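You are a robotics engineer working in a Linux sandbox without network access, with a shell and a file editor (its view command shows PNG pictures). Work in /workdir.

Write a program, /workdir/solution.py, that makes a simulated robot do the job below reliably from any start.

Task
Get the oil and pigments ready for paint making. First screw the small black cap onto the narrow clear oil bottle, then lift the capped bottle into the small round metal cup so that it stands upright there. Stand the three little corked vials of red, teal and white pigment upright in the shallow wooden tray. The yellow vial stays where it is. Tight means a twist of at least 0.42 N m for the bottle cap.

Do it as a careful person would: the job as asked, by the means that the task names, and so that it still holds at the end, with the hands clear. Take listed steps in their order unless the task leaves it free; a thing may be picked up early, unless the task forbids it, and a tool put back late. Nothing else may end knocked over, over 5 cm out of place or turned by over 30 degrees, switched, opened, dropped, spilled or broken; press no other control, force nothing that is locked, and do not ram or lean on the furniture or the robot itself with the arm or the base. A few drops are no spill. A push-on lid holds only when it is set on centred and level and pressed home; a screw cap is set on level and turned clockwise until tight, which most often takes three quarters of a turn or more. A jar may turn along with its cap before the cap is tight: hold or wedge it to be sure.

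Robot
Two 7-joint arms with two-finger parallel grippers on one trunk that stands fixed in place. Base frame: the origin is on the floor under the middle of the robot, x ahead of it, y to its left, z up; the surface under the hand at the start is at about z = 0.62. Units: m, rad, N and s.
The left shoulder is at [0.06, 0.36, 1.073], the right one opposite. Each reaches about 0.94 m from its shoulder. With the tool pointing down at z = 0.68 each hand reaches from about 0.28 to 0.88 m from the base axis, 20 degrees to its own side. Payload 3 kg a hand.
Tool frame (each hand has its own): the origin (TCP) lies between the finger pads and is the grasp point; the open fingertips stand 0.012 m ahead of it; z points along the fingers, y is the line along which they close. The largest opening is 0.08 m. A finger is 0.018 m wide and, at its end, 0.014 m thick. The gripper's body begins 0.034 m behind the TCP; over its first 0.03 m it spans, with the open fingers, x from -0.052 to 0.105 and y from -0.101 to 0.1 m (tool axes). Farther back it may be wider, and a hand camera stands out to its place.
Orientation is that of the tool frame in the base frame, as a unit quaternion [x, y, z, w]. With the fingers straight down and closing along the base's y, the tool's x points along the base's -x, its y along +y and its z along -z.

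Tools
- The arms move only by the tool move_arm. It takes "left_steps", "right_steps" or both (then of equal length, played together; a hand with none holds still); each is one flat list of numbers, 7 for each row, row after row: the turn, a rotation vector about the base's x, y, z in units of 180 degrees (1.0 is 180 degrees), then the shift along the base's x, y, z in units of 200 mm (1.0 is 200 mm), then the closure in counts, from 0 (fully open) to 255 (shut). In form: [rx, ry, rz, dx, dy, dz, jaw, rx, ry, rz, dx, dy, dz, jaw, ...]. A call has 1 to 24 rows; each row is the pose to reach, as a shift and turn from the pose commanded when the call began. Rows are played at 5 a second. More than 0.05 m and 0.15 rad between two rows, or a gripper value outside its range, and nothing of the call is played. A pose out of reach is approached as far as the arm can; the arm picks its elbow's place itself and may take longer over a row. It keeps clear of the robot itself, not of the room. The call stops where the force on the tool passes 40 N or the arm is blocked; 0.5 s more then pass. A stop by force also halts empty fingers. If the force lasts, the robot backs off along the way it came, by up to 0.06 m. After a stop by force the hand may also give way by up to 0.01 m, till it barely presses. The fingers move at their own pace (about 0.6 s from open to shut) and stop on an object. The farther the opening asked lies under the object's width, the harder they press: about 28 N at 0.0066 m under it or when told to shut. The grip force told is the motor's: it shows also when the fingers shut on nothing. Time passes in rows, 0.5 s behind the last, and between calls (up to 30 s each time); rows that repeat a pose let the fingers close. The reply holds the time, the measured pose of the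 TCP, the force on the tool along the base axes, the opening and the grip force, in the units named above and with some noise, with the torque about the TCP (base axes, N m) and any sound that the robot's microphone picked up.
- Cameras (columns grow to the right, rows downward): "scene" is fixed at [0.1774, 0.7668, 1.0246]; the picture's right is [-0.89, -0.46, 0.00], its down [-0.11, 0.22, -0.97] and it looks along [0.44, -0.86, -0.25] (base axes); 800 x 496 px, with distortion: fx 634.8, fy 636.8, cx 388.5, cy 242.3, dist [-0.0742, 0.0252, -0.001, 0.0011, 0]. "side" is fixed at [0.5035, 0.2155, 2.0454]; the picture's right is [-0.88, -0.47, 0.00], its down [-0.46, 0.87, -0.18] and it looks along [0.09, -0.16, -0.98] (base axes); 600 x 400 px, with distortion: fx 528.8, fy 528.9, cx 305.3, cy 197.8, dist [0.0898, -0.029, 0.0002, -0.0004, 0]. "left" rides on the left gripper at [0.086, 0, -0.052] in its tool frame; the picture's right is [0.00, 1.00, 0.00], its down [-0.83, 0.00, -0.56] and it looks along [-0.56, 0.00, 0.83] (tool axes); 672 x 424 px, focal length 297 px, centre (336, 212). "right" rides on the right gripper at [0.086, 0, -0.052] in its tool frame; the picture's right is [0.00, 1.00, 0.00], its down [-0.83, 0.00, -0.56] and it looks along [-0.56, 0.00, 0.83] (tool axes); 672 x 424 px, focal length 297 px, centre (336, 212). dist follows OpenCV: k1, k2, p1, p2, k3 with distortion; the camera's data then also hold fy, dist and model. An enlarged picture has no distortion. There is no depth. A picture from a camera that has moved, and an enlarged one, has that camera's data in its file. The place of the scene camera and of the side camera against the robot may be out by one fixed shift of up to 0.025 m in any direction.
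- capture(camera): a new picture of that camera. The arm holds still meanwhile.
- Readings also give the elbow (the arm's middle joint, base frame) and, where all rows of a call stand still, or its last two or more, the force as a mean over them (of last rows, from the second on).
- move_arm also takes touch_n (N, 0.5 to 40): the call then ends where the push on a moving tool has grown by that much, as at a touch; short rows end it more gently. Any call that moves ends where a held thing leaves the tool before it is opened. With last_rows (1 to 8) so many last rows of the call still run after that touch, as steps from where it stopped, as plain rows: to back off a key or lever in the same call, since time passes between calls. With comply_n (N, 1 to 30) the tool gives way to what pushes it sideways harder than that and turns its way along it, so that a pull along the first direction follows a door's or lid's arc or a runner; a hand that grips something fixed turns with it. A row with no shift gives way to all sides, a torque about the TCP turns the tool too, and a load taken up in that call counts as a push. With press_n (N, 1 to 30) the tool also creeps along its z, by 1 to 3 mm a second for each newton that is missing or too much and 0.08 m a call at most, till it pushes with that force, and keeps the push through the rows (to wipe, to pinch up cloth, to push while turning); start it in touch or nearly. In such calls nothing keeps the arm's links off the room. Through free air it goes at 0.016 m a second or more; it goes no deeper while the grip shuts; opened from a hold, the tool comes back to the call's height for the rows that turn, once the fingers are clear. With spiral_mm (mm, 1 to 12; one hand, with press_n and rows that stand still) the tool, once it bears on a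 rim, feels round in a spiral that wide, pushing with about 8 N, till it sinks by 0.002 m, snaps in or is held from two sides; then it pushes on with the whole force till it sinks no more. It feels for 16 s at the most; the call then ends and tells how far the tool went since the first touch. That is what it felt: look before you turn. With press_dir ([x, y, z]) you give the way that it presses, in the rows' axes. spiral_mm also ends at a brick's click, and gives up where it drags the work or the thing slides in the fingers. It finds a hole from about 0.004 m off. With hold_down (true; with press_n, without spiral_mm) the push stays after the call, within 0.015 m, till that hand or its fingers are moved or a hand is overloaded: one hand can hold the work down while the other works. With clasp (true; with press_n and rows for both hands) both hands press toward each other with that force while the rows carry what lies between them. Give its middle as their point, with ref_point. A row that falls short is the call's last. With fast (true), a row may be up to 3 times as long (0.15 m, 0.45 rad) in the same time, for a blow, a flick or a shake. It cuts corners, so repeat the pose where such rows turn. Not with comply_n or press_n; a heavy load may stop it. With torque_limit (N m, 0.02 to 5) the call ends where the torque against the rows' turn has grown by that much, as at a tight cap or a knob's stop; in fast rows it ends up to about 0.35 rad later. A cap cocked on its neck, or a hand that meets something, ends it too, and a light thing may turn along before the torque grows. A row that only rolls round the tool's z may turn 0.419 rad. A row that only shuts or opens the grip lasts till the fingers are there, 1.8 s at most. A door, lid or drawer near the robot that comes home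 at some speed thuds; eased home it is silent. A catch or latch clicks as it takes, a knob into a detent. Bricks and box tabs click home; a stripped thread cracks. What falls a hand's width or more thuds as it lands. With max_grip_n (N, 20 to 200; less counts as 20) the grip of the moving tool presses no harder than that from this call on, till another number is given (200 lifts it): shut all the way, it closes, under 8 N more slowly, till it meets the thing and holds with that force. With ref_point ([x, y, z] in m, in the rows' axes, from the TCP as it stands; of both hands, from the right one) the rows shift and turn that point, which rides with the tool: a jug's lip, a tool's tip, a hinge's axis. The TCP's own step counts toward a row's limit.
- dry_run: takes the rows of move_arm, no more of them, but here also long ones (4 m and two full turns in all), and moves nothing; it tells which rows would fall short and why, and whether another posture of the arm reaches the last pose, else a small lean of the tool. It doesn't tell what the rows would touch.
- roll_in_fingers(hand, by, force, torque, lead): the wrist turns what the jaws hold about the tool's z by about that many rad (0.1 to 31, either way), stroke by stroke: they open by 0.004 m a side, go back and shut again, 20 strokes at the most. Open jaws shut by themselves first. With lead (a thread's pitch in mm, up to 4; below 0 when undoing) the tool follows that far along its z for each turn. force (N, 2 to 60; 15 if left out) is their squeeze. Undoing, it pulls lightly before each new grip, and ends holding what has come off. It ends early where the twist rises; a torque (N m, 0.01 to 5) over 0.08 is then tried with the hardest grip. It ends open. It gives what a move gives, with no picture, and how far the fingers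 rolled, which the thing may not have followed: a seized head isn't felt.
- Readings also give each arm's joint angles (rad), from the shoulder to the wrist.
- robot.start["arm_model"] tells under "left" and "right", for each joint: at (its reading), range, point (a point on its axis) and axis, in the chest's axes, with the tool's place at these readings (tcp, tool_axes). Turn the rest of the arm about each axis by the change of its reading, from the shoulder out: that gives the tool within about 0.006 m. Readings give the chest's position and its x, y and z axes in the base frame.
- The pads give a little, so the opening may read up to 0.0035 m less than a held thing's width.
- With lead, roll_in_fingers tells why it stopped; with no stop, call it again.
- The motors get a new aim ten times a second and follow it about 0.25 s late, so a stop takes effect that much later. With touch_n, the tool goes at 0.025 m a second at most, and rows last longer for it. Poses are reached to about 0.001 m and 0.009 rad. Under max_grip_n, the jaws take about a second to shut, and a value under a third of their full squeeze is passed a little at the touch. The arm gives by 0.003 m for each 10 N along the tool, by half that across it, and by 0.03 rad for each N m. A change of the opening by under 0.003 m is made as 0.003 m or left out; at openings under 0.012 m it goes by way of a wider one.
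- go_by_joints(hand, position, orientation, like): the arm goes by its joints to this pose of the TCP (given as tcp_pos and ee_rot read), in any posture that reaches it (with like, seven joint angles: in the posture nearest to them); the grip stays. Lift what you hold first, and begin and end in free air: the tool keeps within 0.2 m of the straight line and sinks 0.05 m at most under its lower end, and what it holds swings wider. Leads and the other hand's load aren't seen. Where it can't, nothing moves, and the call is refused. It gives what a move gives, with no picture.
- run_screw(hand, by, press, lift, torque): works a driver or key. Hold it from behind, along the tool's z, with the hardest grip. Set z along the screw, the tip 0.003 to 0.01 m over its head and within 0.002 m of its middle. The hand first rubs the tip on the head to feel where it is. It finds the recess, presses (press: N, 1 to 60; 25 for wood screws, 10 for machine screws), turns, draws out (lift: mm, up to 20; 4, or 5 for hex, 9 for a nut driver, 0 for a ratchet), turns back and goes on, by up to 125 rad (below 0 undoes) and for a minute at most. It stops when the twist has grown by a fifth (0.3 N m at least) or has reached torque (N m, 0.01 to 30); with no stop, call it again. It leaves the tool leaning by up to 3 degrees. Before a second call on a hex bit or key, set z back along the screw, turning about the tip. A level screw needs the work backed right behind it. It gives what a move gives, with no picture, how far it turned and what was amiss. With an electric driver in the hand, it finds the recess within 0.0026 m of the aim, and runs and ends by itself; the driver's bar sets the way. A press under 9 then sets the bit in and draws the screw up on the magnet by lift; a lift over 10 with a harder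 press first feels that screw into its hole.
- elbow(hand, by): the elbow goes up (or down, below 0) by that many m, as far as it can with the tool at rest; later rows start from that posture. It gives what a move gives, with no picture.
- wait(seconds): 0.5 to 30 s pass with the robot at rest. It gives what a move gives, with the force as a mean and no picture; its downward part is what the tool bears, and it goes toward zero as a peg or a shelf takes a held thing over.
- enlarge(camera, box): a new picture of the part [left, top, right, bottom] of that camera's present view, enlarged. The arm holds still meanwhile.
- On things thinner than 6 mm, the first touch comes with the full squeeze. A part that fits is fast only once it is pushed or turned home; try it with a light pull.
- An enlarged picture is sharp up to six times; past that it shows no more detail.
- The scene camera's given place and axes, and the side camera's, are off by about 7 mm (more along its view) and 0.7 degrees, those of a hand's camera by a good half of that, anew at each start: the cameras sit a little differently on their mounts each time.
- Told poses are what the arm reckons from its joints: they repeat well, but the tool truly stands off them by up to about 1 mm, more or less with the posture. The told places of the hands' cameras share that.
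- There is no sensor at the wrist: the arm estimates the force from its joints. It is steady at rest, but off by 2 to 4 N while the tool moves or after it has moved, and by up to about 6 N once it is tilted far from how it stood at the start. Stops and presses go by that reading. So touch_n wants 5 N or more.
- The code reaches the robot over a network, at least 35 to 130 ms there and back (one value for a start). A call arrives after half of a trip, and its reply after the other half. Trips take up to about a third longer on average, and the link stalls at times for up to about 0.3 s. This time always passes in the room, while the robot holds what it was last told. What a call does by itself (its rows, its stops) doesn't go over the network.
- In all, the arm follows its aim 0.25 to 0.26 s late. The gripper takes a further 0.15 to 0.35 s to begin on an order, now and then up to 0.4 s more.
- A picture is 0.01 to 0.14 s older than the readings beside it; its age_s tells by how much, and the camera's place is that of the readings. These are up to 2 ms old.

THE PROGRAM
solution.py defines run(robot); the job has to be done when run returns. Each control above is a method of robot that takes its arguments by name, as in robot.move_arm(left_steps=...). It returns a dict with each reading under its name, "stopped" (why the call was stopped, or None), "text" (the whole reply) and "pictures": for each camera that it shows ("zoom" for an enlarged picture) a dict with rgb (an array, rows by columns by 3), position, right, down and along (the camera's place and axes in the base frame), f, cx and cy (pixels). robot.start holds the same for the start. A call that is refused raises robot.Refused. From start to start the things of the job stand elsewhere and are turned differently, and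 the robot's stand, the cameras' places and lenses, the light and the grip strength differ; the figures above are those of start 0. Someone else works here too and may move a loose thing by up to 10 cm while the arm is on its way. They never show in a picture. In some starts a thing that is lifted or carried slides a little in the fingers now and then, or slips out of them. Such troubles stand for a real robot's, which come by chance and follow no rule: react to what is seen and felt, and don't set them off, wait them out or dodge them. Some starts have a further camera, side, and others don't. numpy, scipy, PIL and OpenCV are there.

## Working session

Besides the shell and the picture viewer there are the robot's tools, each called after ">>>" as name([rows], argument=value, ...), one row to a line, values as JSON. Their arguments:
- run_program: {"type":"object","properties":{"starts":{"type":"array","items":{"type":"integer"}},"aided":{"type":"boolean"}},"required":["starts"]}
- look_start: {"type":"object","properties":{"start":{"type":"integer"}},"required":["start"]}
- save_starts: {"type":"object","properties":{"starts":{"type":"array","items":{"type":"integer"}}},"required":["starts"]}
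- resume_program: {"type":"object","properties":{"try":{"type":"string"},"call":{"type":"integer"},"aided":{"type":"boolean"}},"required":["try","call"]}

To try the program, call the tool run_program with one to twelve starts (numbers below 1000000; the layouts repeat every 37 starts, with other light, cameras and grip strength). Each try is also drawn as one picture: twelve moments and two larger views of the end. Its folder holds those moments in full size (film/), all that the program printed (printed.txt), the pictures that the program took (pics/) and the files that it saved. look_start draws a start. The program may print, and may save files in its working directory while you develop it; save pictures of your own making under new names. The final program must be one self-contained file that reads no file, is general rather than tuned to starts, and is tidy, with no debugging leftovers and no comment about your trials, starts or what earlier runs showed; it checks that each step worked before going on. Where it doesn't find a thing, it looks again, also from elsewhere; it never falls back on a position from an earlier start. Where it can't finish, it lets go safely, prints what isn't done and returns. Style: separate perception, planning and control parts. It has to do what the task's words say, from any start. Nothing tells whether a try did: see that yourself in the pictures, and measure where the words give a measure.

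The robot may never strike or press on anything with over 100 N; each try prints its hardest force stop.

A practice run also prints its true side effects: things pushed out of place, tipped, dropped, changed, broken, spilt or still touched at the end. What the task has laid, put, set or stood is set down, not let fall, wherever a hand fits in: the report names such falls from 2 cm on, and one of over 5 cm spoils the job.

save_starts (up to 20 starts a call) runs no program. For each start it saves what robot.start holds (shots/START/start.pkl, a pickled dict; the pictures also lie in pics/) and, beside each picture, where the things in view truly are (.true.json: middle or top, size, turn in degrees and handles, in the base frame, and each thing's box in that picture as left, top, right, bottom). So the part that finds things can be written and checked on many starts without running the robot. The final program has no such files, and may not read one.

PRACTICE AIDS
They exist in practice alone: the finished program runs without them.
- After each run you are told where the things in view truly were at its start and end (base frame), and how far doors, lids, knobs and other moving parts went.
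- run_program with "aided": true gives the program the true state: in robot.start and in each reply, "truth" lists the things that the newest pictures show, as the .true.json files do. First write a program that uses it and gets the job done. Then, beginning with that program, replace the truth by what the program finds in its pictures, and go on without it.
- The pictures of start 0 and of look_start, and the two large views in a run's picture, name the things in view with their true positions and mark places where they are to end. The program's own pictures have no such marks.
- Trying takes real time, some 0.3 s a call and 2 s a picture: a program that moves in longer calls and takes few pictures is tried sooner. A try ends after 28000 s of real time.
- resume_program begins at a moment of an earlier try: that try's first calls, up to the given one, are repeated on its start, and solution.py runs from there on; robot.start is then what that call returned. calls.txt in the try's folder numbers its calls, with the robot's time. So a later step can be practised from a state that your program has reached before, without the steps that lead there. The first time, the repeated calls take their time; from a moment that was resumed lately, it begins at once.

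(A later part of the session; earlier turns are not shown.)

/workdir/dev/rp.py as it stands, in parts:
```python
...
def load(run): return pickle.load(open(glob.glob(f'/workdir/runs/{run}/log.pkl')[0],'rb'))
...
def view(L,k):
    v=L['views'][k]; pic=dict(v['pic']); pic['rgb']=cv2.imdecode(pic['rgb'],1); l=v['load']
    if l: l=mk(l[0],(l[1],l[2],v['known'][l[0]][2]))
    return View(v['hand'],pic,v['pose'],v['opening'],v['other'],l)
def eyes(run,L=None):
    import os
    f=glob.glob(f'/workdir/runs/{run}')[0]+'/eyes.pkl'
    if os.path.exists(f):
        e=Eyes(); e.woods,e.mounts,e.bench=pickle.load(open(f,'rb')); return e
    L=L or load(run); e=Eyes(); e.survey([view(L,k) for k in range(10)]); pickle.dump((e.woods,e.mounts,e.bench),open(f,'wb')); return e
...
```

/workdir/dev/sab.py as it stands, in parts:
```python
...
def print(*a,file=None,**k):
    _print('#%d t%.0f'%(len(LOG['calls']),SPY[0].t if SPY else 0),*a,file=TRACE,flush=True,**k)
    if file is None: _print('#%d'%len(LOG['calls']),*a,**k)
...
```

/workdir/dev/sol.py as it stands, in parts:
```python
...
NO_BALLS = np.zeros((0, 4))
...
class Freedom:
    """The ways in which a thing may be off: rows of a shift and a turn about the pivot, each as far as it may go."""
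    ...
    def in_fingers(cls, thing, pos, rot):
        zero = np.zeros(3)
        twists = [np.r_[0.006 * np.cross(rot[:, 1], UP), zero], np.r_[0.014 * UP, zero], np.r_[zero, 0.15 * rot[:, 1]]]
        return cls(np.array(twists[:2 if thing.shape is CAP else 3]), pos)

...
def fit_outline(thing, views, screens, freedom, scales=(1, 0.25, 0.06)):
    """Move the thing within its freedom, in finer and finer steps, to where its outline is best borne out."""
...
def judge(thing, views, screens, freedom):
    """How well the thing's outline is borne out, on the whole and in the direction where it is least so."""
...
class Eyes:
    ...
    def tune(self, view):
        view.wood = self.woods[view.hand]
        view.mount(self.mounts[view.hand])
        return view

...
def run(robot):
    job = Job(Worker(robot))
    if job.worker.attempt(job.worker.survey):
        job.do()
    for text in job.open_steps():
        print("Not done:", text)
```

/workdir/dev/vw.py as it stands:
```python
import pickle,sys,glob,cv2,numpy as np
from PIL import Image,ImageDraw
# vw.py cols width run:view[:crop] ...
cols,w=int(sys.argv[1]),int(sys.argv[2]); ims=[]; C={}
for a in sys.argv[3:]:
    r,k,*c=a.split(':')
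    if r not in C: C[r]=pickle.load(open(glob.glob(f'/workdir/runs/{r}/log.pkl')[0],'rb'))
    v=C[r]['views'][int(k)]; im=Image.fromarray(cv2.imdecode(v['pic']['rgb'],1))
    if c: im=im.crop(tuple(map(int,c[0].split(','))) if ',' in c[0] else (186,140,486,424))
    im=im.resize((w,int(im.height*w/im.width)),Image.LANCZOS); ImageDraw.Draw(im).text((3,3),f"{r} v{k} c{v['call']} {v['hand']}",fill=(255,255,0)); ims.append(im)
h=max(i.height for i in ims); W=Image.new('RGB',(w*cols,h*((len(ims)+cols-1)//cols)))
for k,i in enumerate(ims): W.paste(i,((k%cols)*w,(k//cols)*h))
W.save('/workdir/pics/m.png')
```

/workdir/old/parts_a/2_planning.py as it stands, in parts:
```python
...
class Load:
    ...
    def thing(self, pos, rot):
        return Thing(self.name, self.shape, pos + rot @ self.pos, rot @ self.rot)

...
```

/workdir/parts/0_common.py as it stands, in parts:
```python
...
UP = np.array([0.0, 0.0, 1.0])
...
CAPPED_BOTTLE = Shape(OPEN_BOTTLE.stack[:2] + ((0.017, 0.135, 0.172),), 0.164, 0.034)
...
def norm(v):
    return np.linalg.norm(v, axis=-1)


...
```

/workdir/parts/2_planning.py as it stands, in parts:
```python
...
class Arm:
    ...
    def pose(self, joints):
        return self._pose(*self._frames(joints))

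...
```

```bash
cd /workdir && cut -c1-130 runs/021_start20/trace.txt | head -48; python3 - <<'E'
import pickle
L=pickle.load(open('runs/021_start20/log.pkl','rb'))
for k,v in enumerate(L['views'][:52]):
    t=[t for t in v['truth'] or [] if t['name']=='bottle cap']
    if k>17: print(k,v['call'],v['hand'],t and {x:t[0][x] for x in t[0] if x not in('name','box','size','handles')}, v['load'] and v['load'][0], 'cap' in v.get('seen',()) and (v['after']['cap'][0].round(3),v['after']['cap'][1][:,2].round(2)))
E
```

```text
#17 t20 pick bottle left tilt0 [0.675 0.038 0.781] c0.0
#26 t60 set_down left [ 0.662 -0.018  0.62 ]
#28 t64    height -0.2
#33 t73 hold_bottle None right tilt-88 [ 0.661 -0.021  0.688] c0.0
#42 t88 pick cap left tilt0 [0.66  0.109 0.634] c0.0
#52 t108 SAB dropped cap [0.66  0.11  0.812]
#52 t108 Trouble: the cap slipped out of the fingers
#60 t123 overview
#61 t123   v19 cap found [0.624 0.229 0.628] [0. 0. 1.]
#62 t123 hold_bottle None right tilt-88 [ 0.66  -0.023  0.688] c0.0
#71 t138 pick cap left tilt0 [0.624 0.229 0.634] c0.0
#74 t142   v25 cap moved 0.8 [0.623 0.23  0.628] [ 0. -0. -1.]
#74 t142 Trouble: the cap is not where it was
#81 t156 stand_up 
#81 t156 pick cap left tilt30 [0.623 0.23  0.636] c1.6
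#90 t173   v28 slid cap [-5.1  0.   6.8] tilt 0
#90 t173 set_down left [0.617 0.147 0.62 ]
#92 t176    height -inf
#92 t176 Trouble: the cap did not come to rest where it should
#92 t176 put_aside left
#96 t182 set_down left [0.617 0.147 0.62 ]
#98 t186    height -inf
#98 t186 Trouble: the cap did not come to rest where it should
#98 t186 put_aside left
#102 t192 set_down left [0.617 0.147 0.62 ]
#106 t198    height -inf
#106 t198 Trouble: the cap did not come to rest where it should
#107 t199    height -8.6
#113 t208 overview
#114 t208   v31 cap found [0.614 0.155 0.637] [0.27 0.96 0.  ]
#115 t208 stand_up 
#115 t208 pick cap left tilt30 [0.616 0.161 0.637] c1.5
#118 t216   v33 cap moved 1.1 [0.615 0.156 0.637] [-0.27 -0.96 -0.  ]
#118 t216 Trouble: the cap is not where it was
#120 t220 stand_up 
#120 t220 pick cap left tilt30 [0.613 0.15  0.637] c4.9
#127 t234 Trouble: no free way for the cap
#127 t234 put_aside left
#127 t234 Trouble: no free way for the cap
#127 t234 put_aside left
#127 t234 Trouble: no free way for the cap
#128 t244    height 0.9
#132 t251 overview
#133 t251   v36 cap found [0.608 0.157 0.637] [0.23 0.97 0.  ]
#134 t251 stand_up 
#134 t251 pick cap left tilt-48 [0.609 0.163 0.637] c2.3
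#146 t275 set_down left [0.617 0.147 0.62 ]
#148 t280    height -0.5
18 47 left {'centre': [0.66, 0.11, 0.628], 'yaw': 0.0, 'tilt': 0, 'foot_top_z': [0.62, 0.636]} None (array([0.66, 0.11, 0.62]), array([0., 0., 1.]))
19 61 left [] None (array([0.624, 0.229, 0.62 ]), array([0., 0., 1.]))
20 62 right [] None (array([0.624, 0.229, 0.62 ]), array([0., 0., 1.]))
21 65 right [] None (array([0.622, 0.23 , 0.62 ]), array([0., 0., 1.]))
22 67 right [] None (array([0.622, 0.23 , 0.62 ]), array([0., 0., 1.]))
23 68 left [] None (array([0.623, 0.23 , 0.62 ]), array([0., 0., 1.]))
24 70 right [] None False
25 74 left [] None (array([0.623, 0.23 , 0.636]), array([ 0., -0., -1.]))
26 84 left [] None (array([0.623, 0.23 , 0.636]), array([ 0., -0., -1.]))
27 86 left [] None (array([0.623, 0.229, 0.636]), array([ 0., -0., -1.]))
28 90 left {'centre': [0.617, 0.147, 0.654], 'yaw': 149.0, 'tilt': 100, 'foot_top_z': [0.629, 0.678]} cap False
29 96 left {'centre': [0.617, 0.149, 0.662], 'yaw': 149.0, 'tilt': 100, 'foot_top_z': [0.638, 0.686]} cap False
30 102 left {'centre': [0.617, 0.148, 0.662], 'yaw': 149.0, 'tilt': 100, 'foot_top_z': [0.638, 0.686]} cap False
31 114 left [] None (array([0.612, 0.147, 0.637]), array([0.27, 0.96, 0.  ]))
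32 115 right [] None (array([0.612, 0.147, 0.637]), array([0.27, 0.96, 0.  ]))
33 118 left {'centre': [0.614, 0.154, 0.637], 'yaw': 165.0, 'tilt': 90, 'foot_top_z': [0.616, 0.657]} None (array([0.617, 0.163, 0.637]), array([-0.27, -0.96, -0.  ]))
34 123 left {'centre': [0.614, 0.154, 0.637], 'yaw': 165.0, 'tilt': 90, 'foot_top_z': [0.616, 0.657]} None (array([0.616, 0.162, 0.637]), array([-0.26, -0.97, -0.  ]))
35 125 left {'centre': [0.614, 0.154, 0.637], 'yaw': 165.0, 'tilt': 90, 'foot_top_z': [0.616, 0.657]} None (array([0.616, 0.161, 0.637]), array([-0.26, -0.97, -0.  ]))
36 133 left [] None (array([0.606, 0.15 , 0.637]), array([0.23, 0.97, 0.  ]))
37 134 right [] None (array([0.605, 0.149, 0.637]), array([0.23, 0.97, 0.  ]))
38 137 left {'centre': [0.607, 0.156, 0.637], 'yaw': -15.0, 'tilt': 90, 'foot_top_z': [0.617, 0.656]} None (array([0.606, 0.149, 0.637]), array([0.25, 0.97, 0.  ]))
39 139 left {'centre': [0.607, 0.156, 0.637], 'yaw': -15.0, 'tilt': 90, 'foot_top_z': [0.617, 0.656]} None (array([0.605, 0.149, 0.637]), array([0.26, 0.97, 0.  ]))
40 146 left {'centre': [0.617, 0.147, 0.676], 'yaw': -85.0, 'tilt': 170, 'foot_top_z': [0.665, 0.687]} cap False
41 151 left {'centre': [0.618, 0.147, 0.628], 'yaw': -86.0, 'tilt': 180, 'foot_top_z': [0.62, 0.636]} None (array([0.618, 0.147, 0.636]), array([-0.,  0., -1.]))
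42 154 left {'centre': [0.618, 0.147, 0.628], 'yaw': -86.0, 'tilt': 180, 'foot_top_z': [0.62, 0.636]} None (array([0.618, 0.147, 0.636]), array([-0.,  0., -1.]))
43 156 left {'centre': [0.618, 0.147, 0.628], 'yaw': -86.0, 'tilt': 180, 'foot_top_z': [0.62, 0.636]} None (array([0.618, 0.147, 0.636]), array([-0.,  0., -1.]))
44 161 left {'centre': [0.617, 0.147, 0.684], 'yaw': 127.0, 'tilt': 100, 'foot_top_z': [0.665, 0.703]} cap False
45 166 left {'centre': [0.621, 0.153, 0.637], 'yaw': -165.0, 'tilt': 90, 'foot_top_z': [0.615, 0.659]} None (array([0.619, 0.161, 0.637]), array([ 0.26, -0.97, -0.  ]))
46 169 left {'centre': [0.621, 0.153, 0.637], 'yaw': -165.0, 'tilt': 90, 'foot_top_z': [0.615, 0.659]} None (array([0.62 , 0.16 , 0.637]), array([ 0.25, -0.97, -0.  ]))
47 171 left {'centre': [0.621, 0.153, 0.637], 'yaw': -165.0, 'tilt': 90, 'foot_top_z': [0.615, 0.659]} None (array([0.62 , 0.159, 0.637]), array([ 0.25, -0.97, -0.  ]))
48 176 left {'centre': [0.617, 0.148, 0.652], 'yaw': 180.0, 'tilt': 90, 'foot_top_z': [0.63, 0.673]} cap False
49 181 left {'centre': [0.617, 0.149, 0.637], 'yaw': 180.0, 'tilt': 90, 'foot_top_z': [0.615, 0.659]} None (array([0.618, 0.155, 0.637]), array([-0.01, -1.  ,  0.  ]))
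50 187 right {'centre': [0.617, 0.149, 0.637], 'yaw': 180.0, 'tilt': 90, 'foot_top_z': [0.615, 0.659]} None (array([0.616, 0.156, 0.637]), array([-0.01, -1.  ,  0.  ]))
51 189 right {'centre': [0.617, 0.149, 0.637], 'yaw': 180.0, 'tilt': 90, 'foot_top_z': [0.615, 0.659]} None (array([0.616, 0.156, 0.637]), array([-0.01, -1.  ,  0.  ]))
```

```bash
cd /workdir && r=021_start20; python3 dev/vw.py 5 330 $r:25:256,110,416,270 $r:27:236,200,436,400 $r:28:236,200,436,400 $r:33:256,130,416,290 $r:34:256,130,416,290 $r:35:236,200,436,400 $r:38:256,130,416,290 $r:39:236,200,436,400 $r:40:236,200,436,400 $r:44:236,200,436,400 $r:45:256,130,416,290 $r:46:256,130,416,290 $r:47:236,200,436,400 $r:48:236,200,436,400 $r:49:256,130,416,290; cut -c1-130 runs/021_start20/trace.txt | sed -n 49,70p
```

```text
#151 t283   v41 cap moved 0.9 [0.618 0.147 0.628] [-0.  0. -1.]
#151 t283 stand_up 
#151 t283 pick cap left tilt-48 [0.618 0.147 0.636] c2.5
#161 t309 set_down left [0.617 0.147 0.62 ]
#163 t314    height -0.8
#166 t317   v45 cap moved 7.2 [0.621 0.153 0.637] [ 0.26 -0.97 -0.  ]
#166 t317 stand_up 
#166 t317 pick cap left tilt-30 [0.623 0.148 0.637] c1.2
#176 t336 set_down left [0.617 0.147 0.62 ]
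#178 t339    height 0.9
#183 t357 pick red right tilt38 [0.551 0.098 0.66 ] c3.2
#193 t374   v52 slid red [1.5 0.  0.5] tilt 1
#196 t377   v54 slid red [-1.7  0.  -1. ] tilt 3
#196 t377 set_down right [ 0.832 -0.044  0.625]
#199 t384    height 1.1
#202 t386 pick white right tilt15 [ 0.736 -0.344  0.655] c0.5
#213 t412 SAB dropped white [ 0.736 -0.343  0.694]
#213 t412 Trouble: the white slipped out of the fingers
#216 t418 overview
#220 t422   v60 white found [ 0.753 -0.339  0.632] [0.93 0.36 0.  ]
#220 t422 stand_up 
#221 t428 pick white right tilt20 [ 0.759 -0.337  0.636] c2.5
```

View /workdir/pics/m.png

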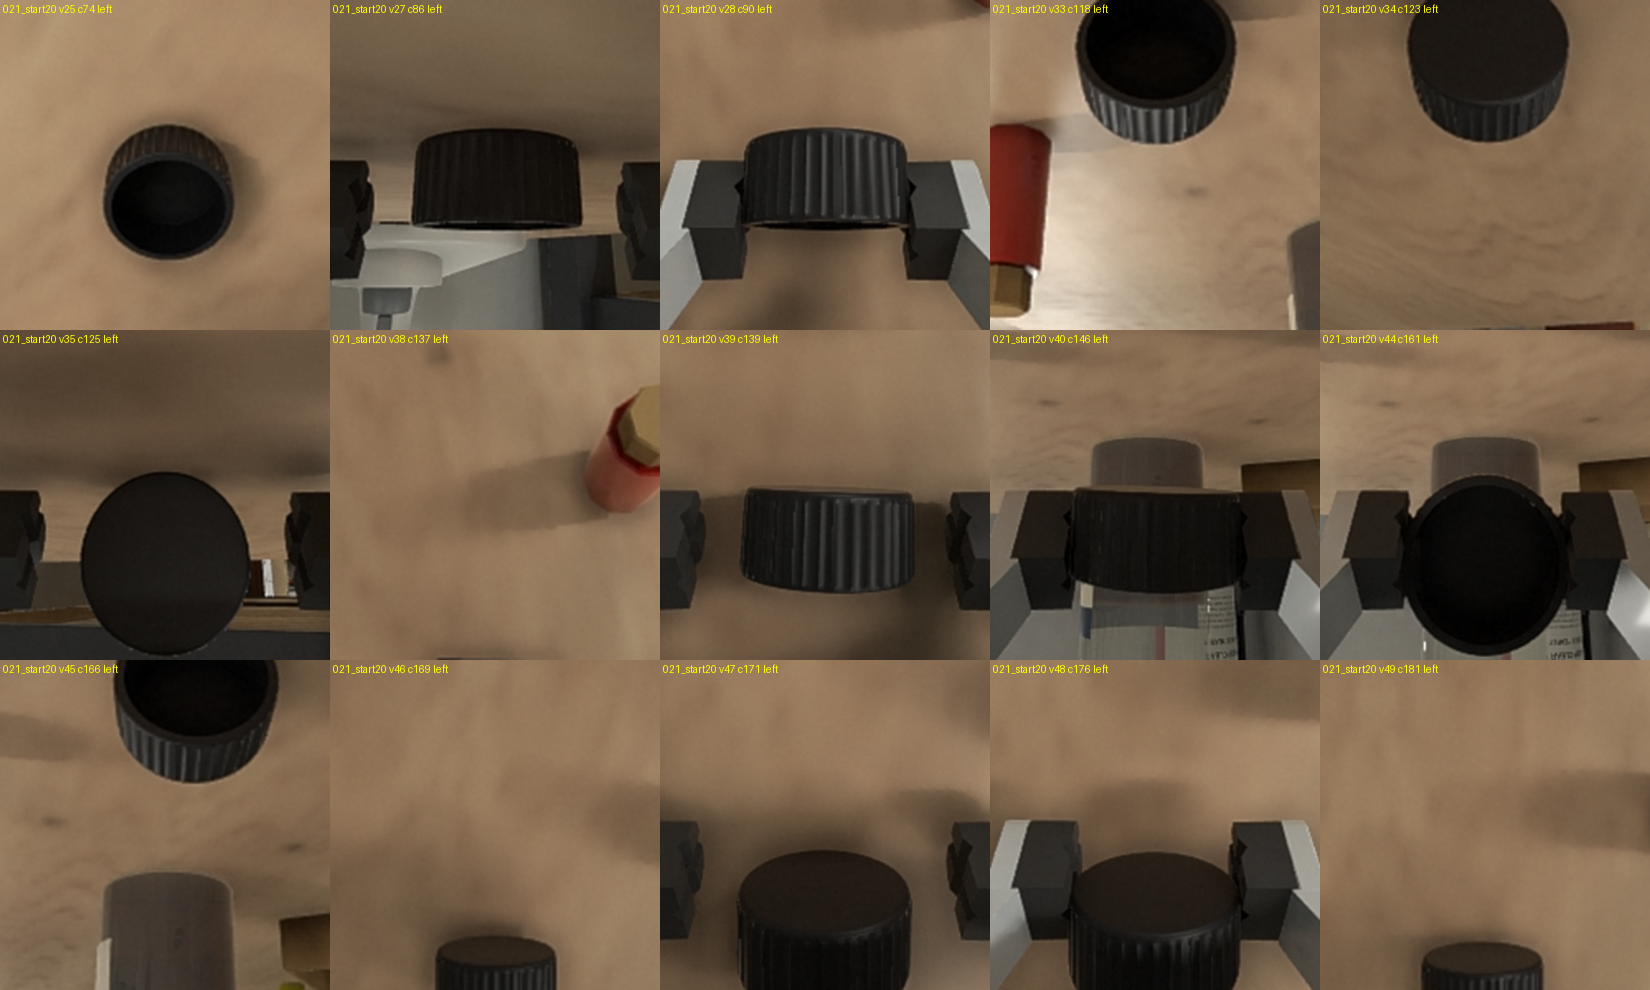

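```bash
cd /workdir && for s in 18 19 22; do echo == $s; grep -v "no way\|height" runs/021_start$s/trace.txt | cut -c1-110 | tail -14; done; echo == 21; sed -n 12,32p runs/021_start21/trace.txt | cut -c1-110; ls runs/021_start22/film | tr '\n' ' '; python3 - <<'E'
import pickle
for s in (18,19,22,21,23):
    L=pickle.load(open(f'runs/021_start{s}/log.pkl','rb')); print(s,[(k,v['call'],v['hand'][0]) for k,v in enumerate(L['views'])][14:48] if s>20 else len(L['views']))
E
```

```text
== 18
#169 t315   v43 teal found [ 0.717 -0.18   0.637] [-0.81 -0.59  0.  ]
#180 t345   v48 white found [ 0.691 -0.158  0.637] [0.77 0.64 0.  ]
#180 t345 stand_up 
#181 t353 stand_up 
#181 t353 stand_up 
#181 t353 stand_up 
#181 t353 stand_up 
#181 t353 stand_up 
#181 t353 stand_up 
#181 t353 stand_up 
#181 t353 stand_up 
#181 t353 overview
#186 t359 Not done: vials that do not stand in the tray: red, teal, white
#186 t359 END views 52 sim 359 real 1246
== 19
#113 t211   v36 red found [ 0.778 -0.061  0.637] [ 0.24 -0.97  0.  ]
#113 t211 stand_up 
#113 t211 stand_up 
#113 t211 stand_up 
#113 t211 stand_up 
#113 t211 stand_up 
#113 t211 stand_up 
#113 t211 stand_up 
#113 t211 stand_up 
#113 t211 overview
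#118 t217 Not done: the cap is not tight on the bottle
#118 t217 Not done: the bottle does not stand in the cup
#118 t217 Not done: vials that do not stand in the tray: red
#118 t217 END views 40 sim 217 real 727
== 22
#75 t158   v28 teal found [ 0.687 -0.081  0.637] [-0.51  0.86  0.  ]
#75 t158 stand_up 
#76 t162 stand_up 
#76 t162 stand_up 
#76 t162 stand_up 
#76 t162 stand_up 
#76 t162 stand_up 
#76 t162 stand_up 
#76 t162 stand_up 
#76 t162 overview
#84 t172 Not done: the cap is not tight on the bottle
#84 t172 Not done: the bottle does not stand in the cup
#84 t172 Not done: vials that do not stand in the tray: red, teal, white
#84 t172 END views 33 sim 172 real 707
== 21
#95 t185   v26 bottle found [0.382 0.224 0.652] [ 0.51 -0.86  0.  ]
#95 t185 stand_up 
#95 t185 pick bottle left tilt0 [0.374 0.238 0.656] c1.0
#105 t207 set_down left [0.592 0.167 0.62 ]
#106 t210    height 57.5
#106 t210 Trouble: the bottle did not come to rest where it should
#106 t210 put_aside left
#110 t214 set_down left [0.592 0.197 0.62 ]
#111 t216    height 58.5
#111 t216 Trouble: the bottle did not come to rest where it should
#111 t216 put_aside left
#115 t220 set_down left [0.592 0.197 0.62 ]
#116 t222    height 58.8
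#116 t222 Trouble: the bottle did not come to rest where it should
#117 t223    height 58.0
#122 t230 overview
#131 t251   v37 cup found [0.481 0.259 0.65 ] [0. 0. 1.]
#151 t356 Trouble: the bottle is nowhere to be found
#152 t370 overview
#181 t495 Trouble: the bottle is nowhere to be found
#182 t507 overview
00_0s.png 01_13s.png 02_20s.png 03_55s.png 04_60s.png 05_75s.png 06_81s.png 07_93s.png 08_130s.png 09_147s.png 10_158s.png 11_172s.png 18 52
19 40
22 [(14, 26, 'l'), (15, 30, 'l'), (16, 32, 'l'), (17, 36, 'l'), (18, 38, 'l'), (19, 51, 'l'), (20, 52, 'r'), (21, 55, 'r'), (22, 57, 'r'), (23, 61, 'r'), (24, 62, 'l'), (25, 64, 'r'), (26, 72, 'l'), (27, 73, 'r'), (28, 75, 'l'), (29, 77, 'l'), (30, 78, 'r'), (31, 80, 'l'), (32, 82, 'l')]
21 [(14, 37, 'r'), (15, 39, 'r'), (16, 41, 'r'), (17, 45, 'l'), (18, 47, 'l'), (19, 51, 'l'), (20, 52, 'r'), (21, 54, 'l'), (22, 80, 'r'), (23, 82, 'r'), (24, 92, 'l'), (25, 93, 'r'), (26, 95, 'l'), (27, 98, 'l'), (28, 100, 'l'), (29, 101, 'r'), (30, 105, 'l'), (31, 110, 'l'), (32, 115, 'l'), (33, 123, 'l'), (34, 124, 'r'), (35, 126, 'l'), (36, 128, 'l'), (37, 131, 'l'), (38, 133, 'l'), (39, 135, 'l'), (40, 137, 'l'), (41, 140, 'r'), (42, 142, 'r'), (43, 145, 'r'), (44, 147, 'r'), (45, 149, 'r'), (46, 151, 'r'), (47, 153, 'l')]
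23 [(14, 34, 'r'), (15, 40, 'l'), (16, 42, 'l'), (17, 44, 'l'), (18, 49, 'r'), (19, 51, 'r'), (20, 55, 'r'), (21, 85, 'r'), (22, 87, 'r'), (23, 96, 'l'), (24, 97, 'r'), (25, 99, 'l'), (26, 101, 'l'), (27, 104, 'l'), (28, 106, 'l'), (29, 108, 'l'), (30, 110, 'l'), (31, 113, 'r'), (32, 115, 'r'), (33, 118, 'r'), (34, 120, 'r'), (35, 122, 'r'), (36, 124, 'r'), (37, 126, 'l'), (38, 127, 'r'), (39, 129, 'l'), (40, 131, 'l'), (41, 134, 'l'), (42, 136, 'l'), (43, 138, 'l'), (44, 140, 'l'), (45, 143, 'r'), (46, 145, 'r'), (47, 148, 'r')]
```

```bash
cd /workdir && python3 dev/vw.py 3 560 021_start18:48 021_start19:36 021_start22:28 021_start22:19 021_start21:26 021_start21:28 021_start21:30 021_start23:25 021_start23:26; python3 - <<'E'
import pickle
for s,n,a,b in ((22,'bottle cap',19,24),(21,'linseed oil bottle',24,34),(19,'bottle cap',17,22)):
    L=pickle.load(open(f'runs/021_start{s}/log.pkl','rb'))
    for k in range(a,b):
        v=L['views'][k]; t=[t for t in v['truth'] or [] if t['name']==n]
        print(s,k,t and (t[0]['centre'],t[0]['yaw'],t[0]['tilt']))
E
grep "cap" runs/021_start22/trace.txt | head -6;  grep "cap" runs/021_start19/trace.txt | head -6
```

```text
22 19 []
22 20 []
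22 21 []
22 22 []
22 23 []
21 24 ([0.382, 0.226, 0.652], -150.0, 90)
21 25 ([0.382, 0.226, 0.652], -150.0, 90)
21 26 ([0.382, 0.226, 0.652], -150.0, 90)
21 27 ([0.382, 0.226, 0.652], -150.0, 90)
21 28 ([0.382, 0.226, 0.652], -150.0, 90)
21 29 ([0.382, 0.226, 0.652], -150.0, 90)
21 30 ([0.591, 0.167, 0.732], -121.0, 90)
21 31 ([0.59, 0.198, 0.732], -92.0, 91)
21 32 ([0.59, 0.197, 0.732], -99.0, 90)
21 33 ([0.594, 0.195, 0.652], -99.0, 90)
19 17 ([0.518, 0.048, 0.786], 44.0, 0)
19 18 ([0.518, 0.048, 0.786], 44.0, 0)
19 19 ([0.518, 0.048, 0.786], 44.0, 0)
19 20 ([0.518, 0.048, 0.786], 44.0, 0)
19 21 ([0.518, 0.048, 0.786], 44.0, 0)
#27 t60 pick cap left tilt0 [0.61  0.11  0.634] c0.1
#42 t84 SAB dropped cap [0.432 0.18  0.841]
#42 t84 Trouble: the cap slipped out of the fingers
#51 t98   v19 cap found [1.068 0.006 0.628] [0. 0. 1.]
#52 t98 Trouble: no way to hold the bottle and reach it with the cap
#52 t98 Trouble: no way to hold the bottle and reach it with the cap
#25 t59 pick cap left tilt0 [0.61  0.11  0.634] c0.1
#38 t78 SAB dropped cap [0.518 0.048 0.834]
#38 t78 Trouble: the cap slipped out of the fingers
#47 t93   v16 cap found [ 0.981 -0.48   0.628] [0. 0. 1.]
#48 t93   v17 cap moved 781.9 [0.859 0.292 0.637] [ 1. -0.  0.]
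#52 t99 Trouble: no way to stand the cap up
```

View /workdir/pics/m.png

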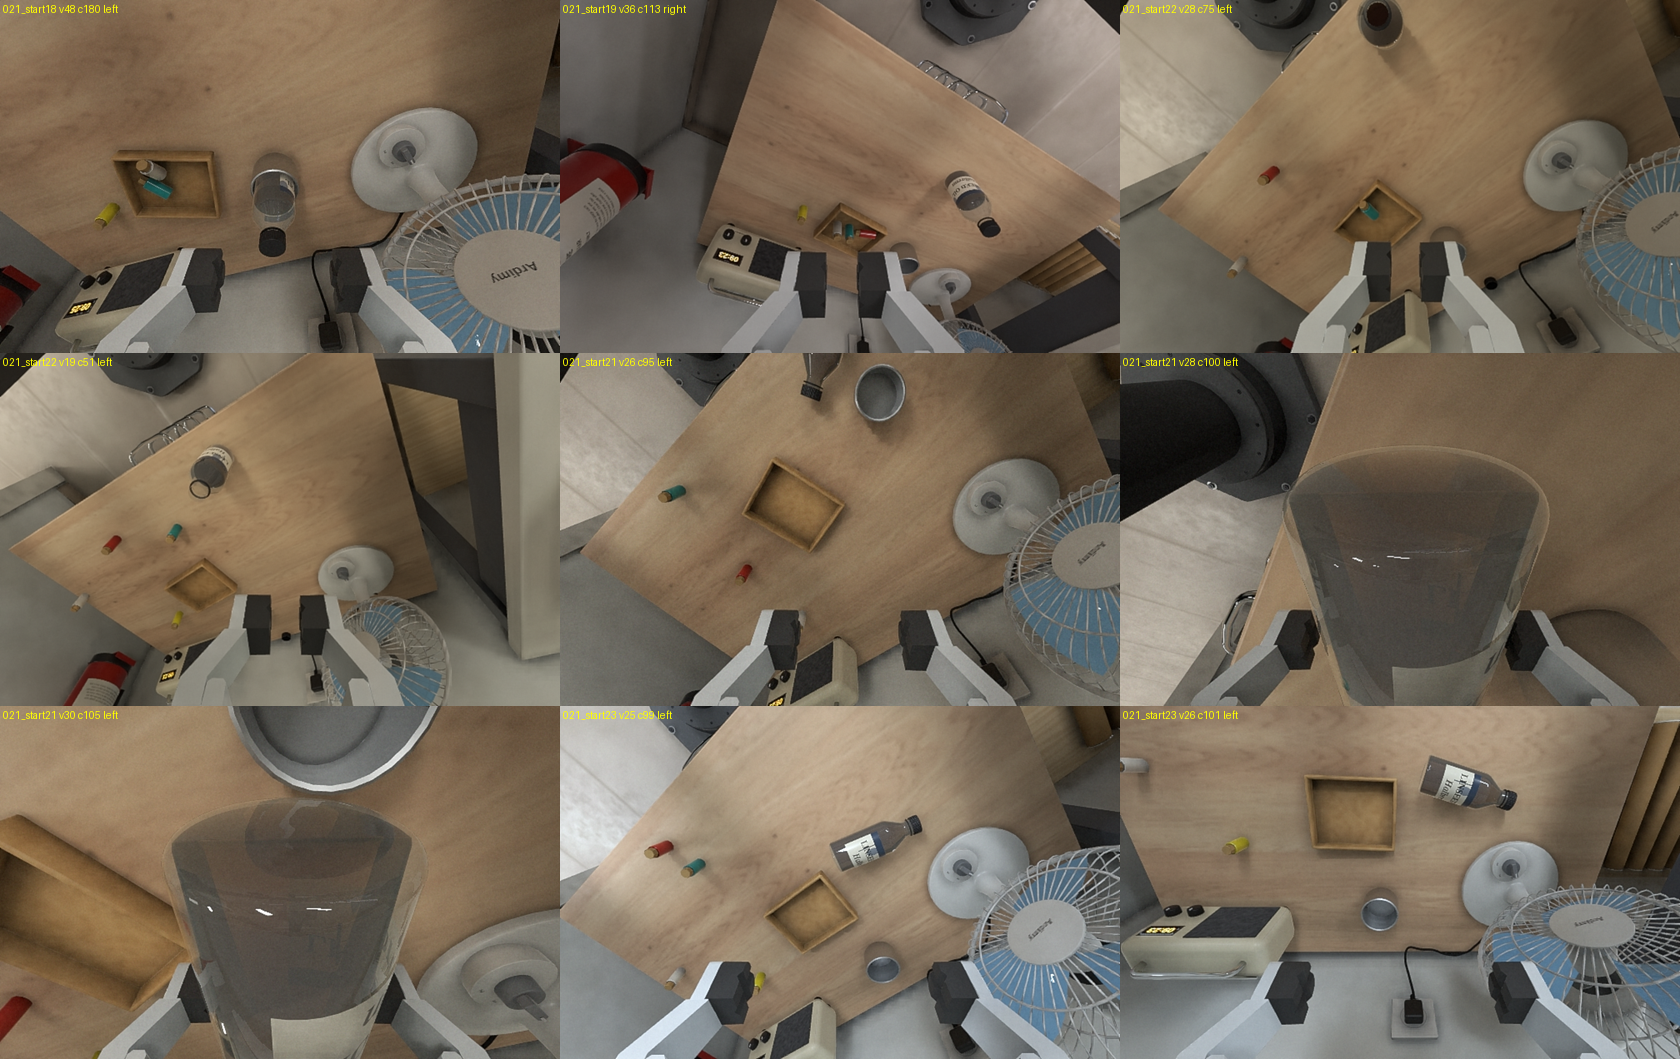

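```bash
cd /workdir && export OMP_NUM_THREADS=1 OPENBLAS_NUM_THREADS=1; cat >> dev/rp.py <<'E'
TN={'cap':'bottle cap','bottle':'linseed oil bottle','cup':'medium cup','tray':'vial tray'}
def true_of(L,k,thing):
    c=[t for t in L['views'][k]['truth'] or [] if t['name']==TN.get(thing.name,'pigment vial')]
    mid=thing.middle-(0.002*thing.axis if thing.shape is CAPPED_BOTTLE else 0)
    c=sorted(c,key=lambda t:norm(np.array(t['centre'])-mid))
    return (np.array(c[0]['centre'])-mid,c[0]['tilt']) if c else (None,None)
def runs(p): return [r.split('/')[-2] for r in sorted(glob.glob(f'/workdir/runs/{p}/log.pkl'))]
E
cat > dev/a.py <<'E'
from rp import *
from multiprocessing import Pool
def job(run):
    L=load(run); e=eyes(run,L); out=[]
    for k,v in enumerate(L['views']):
        if v['load']:
            w=e.tune(view(L,k)); d,tilt=true_of(L,k,w.load)
            if d is None or norm(d)>0.04: continue
            fr=Freedom.in_fingers(w.load,*w.pose)
            near=fit_outline(w.load,[w],NO_BALLS,Freedom(np.c_[0.0012*w.pose[1].T,np.zeros((3,3))],w.pose[0]),(1,))
            base=replace(w.load,pos=w.load.pos+w.pose[1][:,1]*((near.thing.pos-w.load.pos)@w.pose[1][:,1]))
            f=fit_outline(replace(base, pos=base.pos - 0.008 * UP),[w],NO_BALLS,fr); j=judge(w.load,[w],NO_BALLS,fr)
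            m=f.thing.middle-w.load.middle
            if norm(d)>0.003 or f.score>j.score+0.15 or near.score<0.4: out.append('%s v%d %s plain %.2f near %.2f free %.2f shown %.2f err %.1f meas %s true %s'%(run[4:],k,w.load.name,j.score,near.score,f.score,f.shown,f.error*1e3,(m*1e3).round(),(d*1e3).round()))
    return out
for o in Pool(2).imap(job,runs('02[01]_*')): print(*o,sep='\n',end='\n'*bool(o))
E
python3 dev/a.py
```

```text
start14 v29 cap plain 0.47 near 0.86 free 0.68 shown 0.55 err 2.3 meas [-0. -0.  1.] true [2. 0. 0.]
start15 v12 bottle plain 0.09 near 0.15 free 0.30 shown 0.93 err 2.9 meas [ -4.  -0. -16.] true [ -4.   7. -15.]
start15 v13 bottle plain 0.10 near 0.15 free 0.34 shown 0.93 err 2.7 meas [ -3.  -0. -16.] true [ -3.   6. -14.]
start15 v14 bottle plain 0.09 near 0.15 free 0.31 shown 0.93 err 2.8 meas [ -4.  -0. -15.] true [ -4.   7. -14.]
start16 v35 red plain 0.03 near 0.19 free 0.84 shown 0.61 err 2.3 meas [ -1.   0. -15.] true [ -0.   1. -16.]
start16 v36 red plain 0.03 near 0.26 free 0.84 shown 0.61 err 2.3 meas [ -1.   1. -15.] true [  0.   1. -15.]
start16 v37 red plain 0.02 near 0.17 free 0.82 shown 0.61 err 2.3 meas [ -1.   1. -15.] true [ -1.   1. -16.]
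start16 v38 red plain 0.03 near 0.21 free 0.83 shown 0.61 err 2.3 meas [ -1.   1. -15.] true [ -1.   0. -15.]
start14 v21 cap plain 0.34 near 0.84 free 0.65 shown 0.55 err 2.3 meas [1. 0. 1.] true [2. 1. 0.]
start14 v30 red plain 0.36 near 0.76 free 0.67 shown 0.61 err 2.1 meas [-1.  0.  1.] true [ 0. -1. -0.]
start14 v37 white plain 0.36 near 0.48 free 0.52 shown 0.41 err 4.5 meas [-2. -1. -4.] true [-0. -0. -0.]
start14 v41 teal plain 0.01 near 0.24 free 0.73 shown 0.59 err 2.4 meas [ -1.  -0. -14.] true [  0.  -1. -15.]
start14 v46 teal plain 0.06 near 0.27 free 0.75 shown 0.58 err 2.1 meas [ -1.  -1. -15.] true [  1.  -1. -16.]
start17 v27 white plain 0.38 near 0.44 free 0.79 shown 0.38 err 3.9 meas [-2.  4. -1.] true [-0. -1.  0.]
start17 v32 red plain 0.48 near 0.88 free 0.71 shown 0.46 err 3.1 meas [-1.  0. -4.] true [-0. -2. -0.]
start17 v41 teal plain 0.14 near 0.66 free 0.68 shown 0.43 err 2.6 meas [ 1. -0. -2.] true [-0. -1. -1.]
start18 v26 cap plain 0.27 near 0.86 free 0.66 shown 0.61 err 2.2 meas [-1. -2.  0.] true [-1. -0. -0.]
start20 v28 cap plain 0.11 near 1.00 free 0.85 shown 0.73 err 3.5 meas [-0. -2. -8.] true [-0. -0. -0.]
start20 v29 cap plain 0.81 near 0.56 free 0.82 shown 0.80 err 3.4 meas [ 0.  0. -2.] true [-0.  2.  8.]
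start20 v30 cap plain 0.81 near 0.56 free 0.85 shown 0.80 err 3.4 meas [ 0.  1. -3.] true [0. 2. 7.]
start20 v40 cap plain 0.51 near 0.66 free 0.67 shown 0.61 err 3.9 meas [ 1. -2.  1.] true [0. 0. 0.]
start20 v52 red plain 0.40 near 0.83 free 0.83 shown 0.72 err 2.0 meas [-1. -1. -1.] true [ 1. -2. -1.]
start20 v54 red plain 0.36 near 0.80 free 0.87 shown 0.70 err 2.0 meas [-1. -1.  2.] true [ 2. -1.  2.]
start20 v67 white plain 0.55 near 0.84 free 0.78 shown 0.68 err 2.1 meas [-0. -0.  1.] true [ 1. -1.  1.]
start20 v73 teal plain 0.65 near 0.82 free 0.80 shown 0.62 err 2.2 meas [ 0. -0.  1.] true [ 1. -2.  0.]
start21 v30 bottle plain 0.11 near 0.30 free 0.12 shown 0.49 err 2.3 meas [ 0. -0. -3.] true [ 1. -1.  0.]
start21 v31 bottle plain 0.10 near 0.28 free 0.10 shown 0.52 err 2.5 meas [ 0. -0. -5.] true [ 0.  0. -0.]
start21 v32 bottle plain 0.11 near 0.31 free 0.11 shown 0.49 err 2.4 meas [-0.  0. -2.] true [ 1. -0.  0.]
start21 v133 red plain 0.64 near 0.90 free 0.82 shown 0.42 err 2.8 meas [0. 1. 0.] true [-0. -0.  0.]
start22 v18 cap plain 0.42 near 0.64 free 0.72 shown 0.77 err 2.1 meas [-1.  1.  0.] true [-1.  1. -1.]
start23 v13 bottle plain 0.22 near 0.27 free 0.18 shown 0.74 err 2.4 meas [-2. -2.  0.] true [ 0. -1.  1.]
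start24 v40 white plain 0.30 near 0.33 free 0.70 shown 0.45 err 5.0 meas [ 2. -0. -5.] true [ 4.  1. -0.]
start25 v19 bottle plain 0.29 near 0.37 free 0.37 shown 0.68 err 1.7 meas [-3. -2. -0.] true [-0. -0.  1.]
start25 v20 bottle plain 0.25 near 0.35 free 0.38 shown 0.68 err 1.6 meas [-3. -2. -0.] true [-0. -1.  0.]
start25 v42 white plain 0.42 near 0.63 free 0.88 shown 0.46 err 5.0 meas [-2.  3. -4.] true [ 0.  1. -1.]
start35 v12 bottle plain 0.30 near 0.35 free 0.40 shown 0.72 err 1.7 meas [-1.  2. -2.] true [-1. -1. -0.]
start35 v19 cap plain 0.29 near 0.69 free 0.75 shown 0.64 err 2.2 meas [ 1. -1. -2.] true [ 1. -0. -2.]
start35 v20 cap plain 0.36 near 0.54 free 0.87 shown 0.62 err 2.1 meas [ 0. -0. -3.] true [ 1. -1. -4.]
start35 v36 cap plain 0.15 near 0.63 free 0.78 shown 0.59 err 2.6 meas [-2.  0.  0.] true [-1.  1. -0.]
start4 v17 cap plain 0.40 near 0.76 free 0.92 shown 0.58 err 2.3 meas [-1. -0.  1.] true [ 1. -1.  0.]
start4 v21 bottle plain 0.29 near 0.51 free 0.51 shown 0.67 err 1.7 meas [-2. -0.  2.] true [0. 0. 1.]
start4 v37 white plain 0.42 near 0.57 free 0.57 shown 0.64 err 2.4 meas [ 0. -1.  0.] true [ 0. -1. -1.]
```

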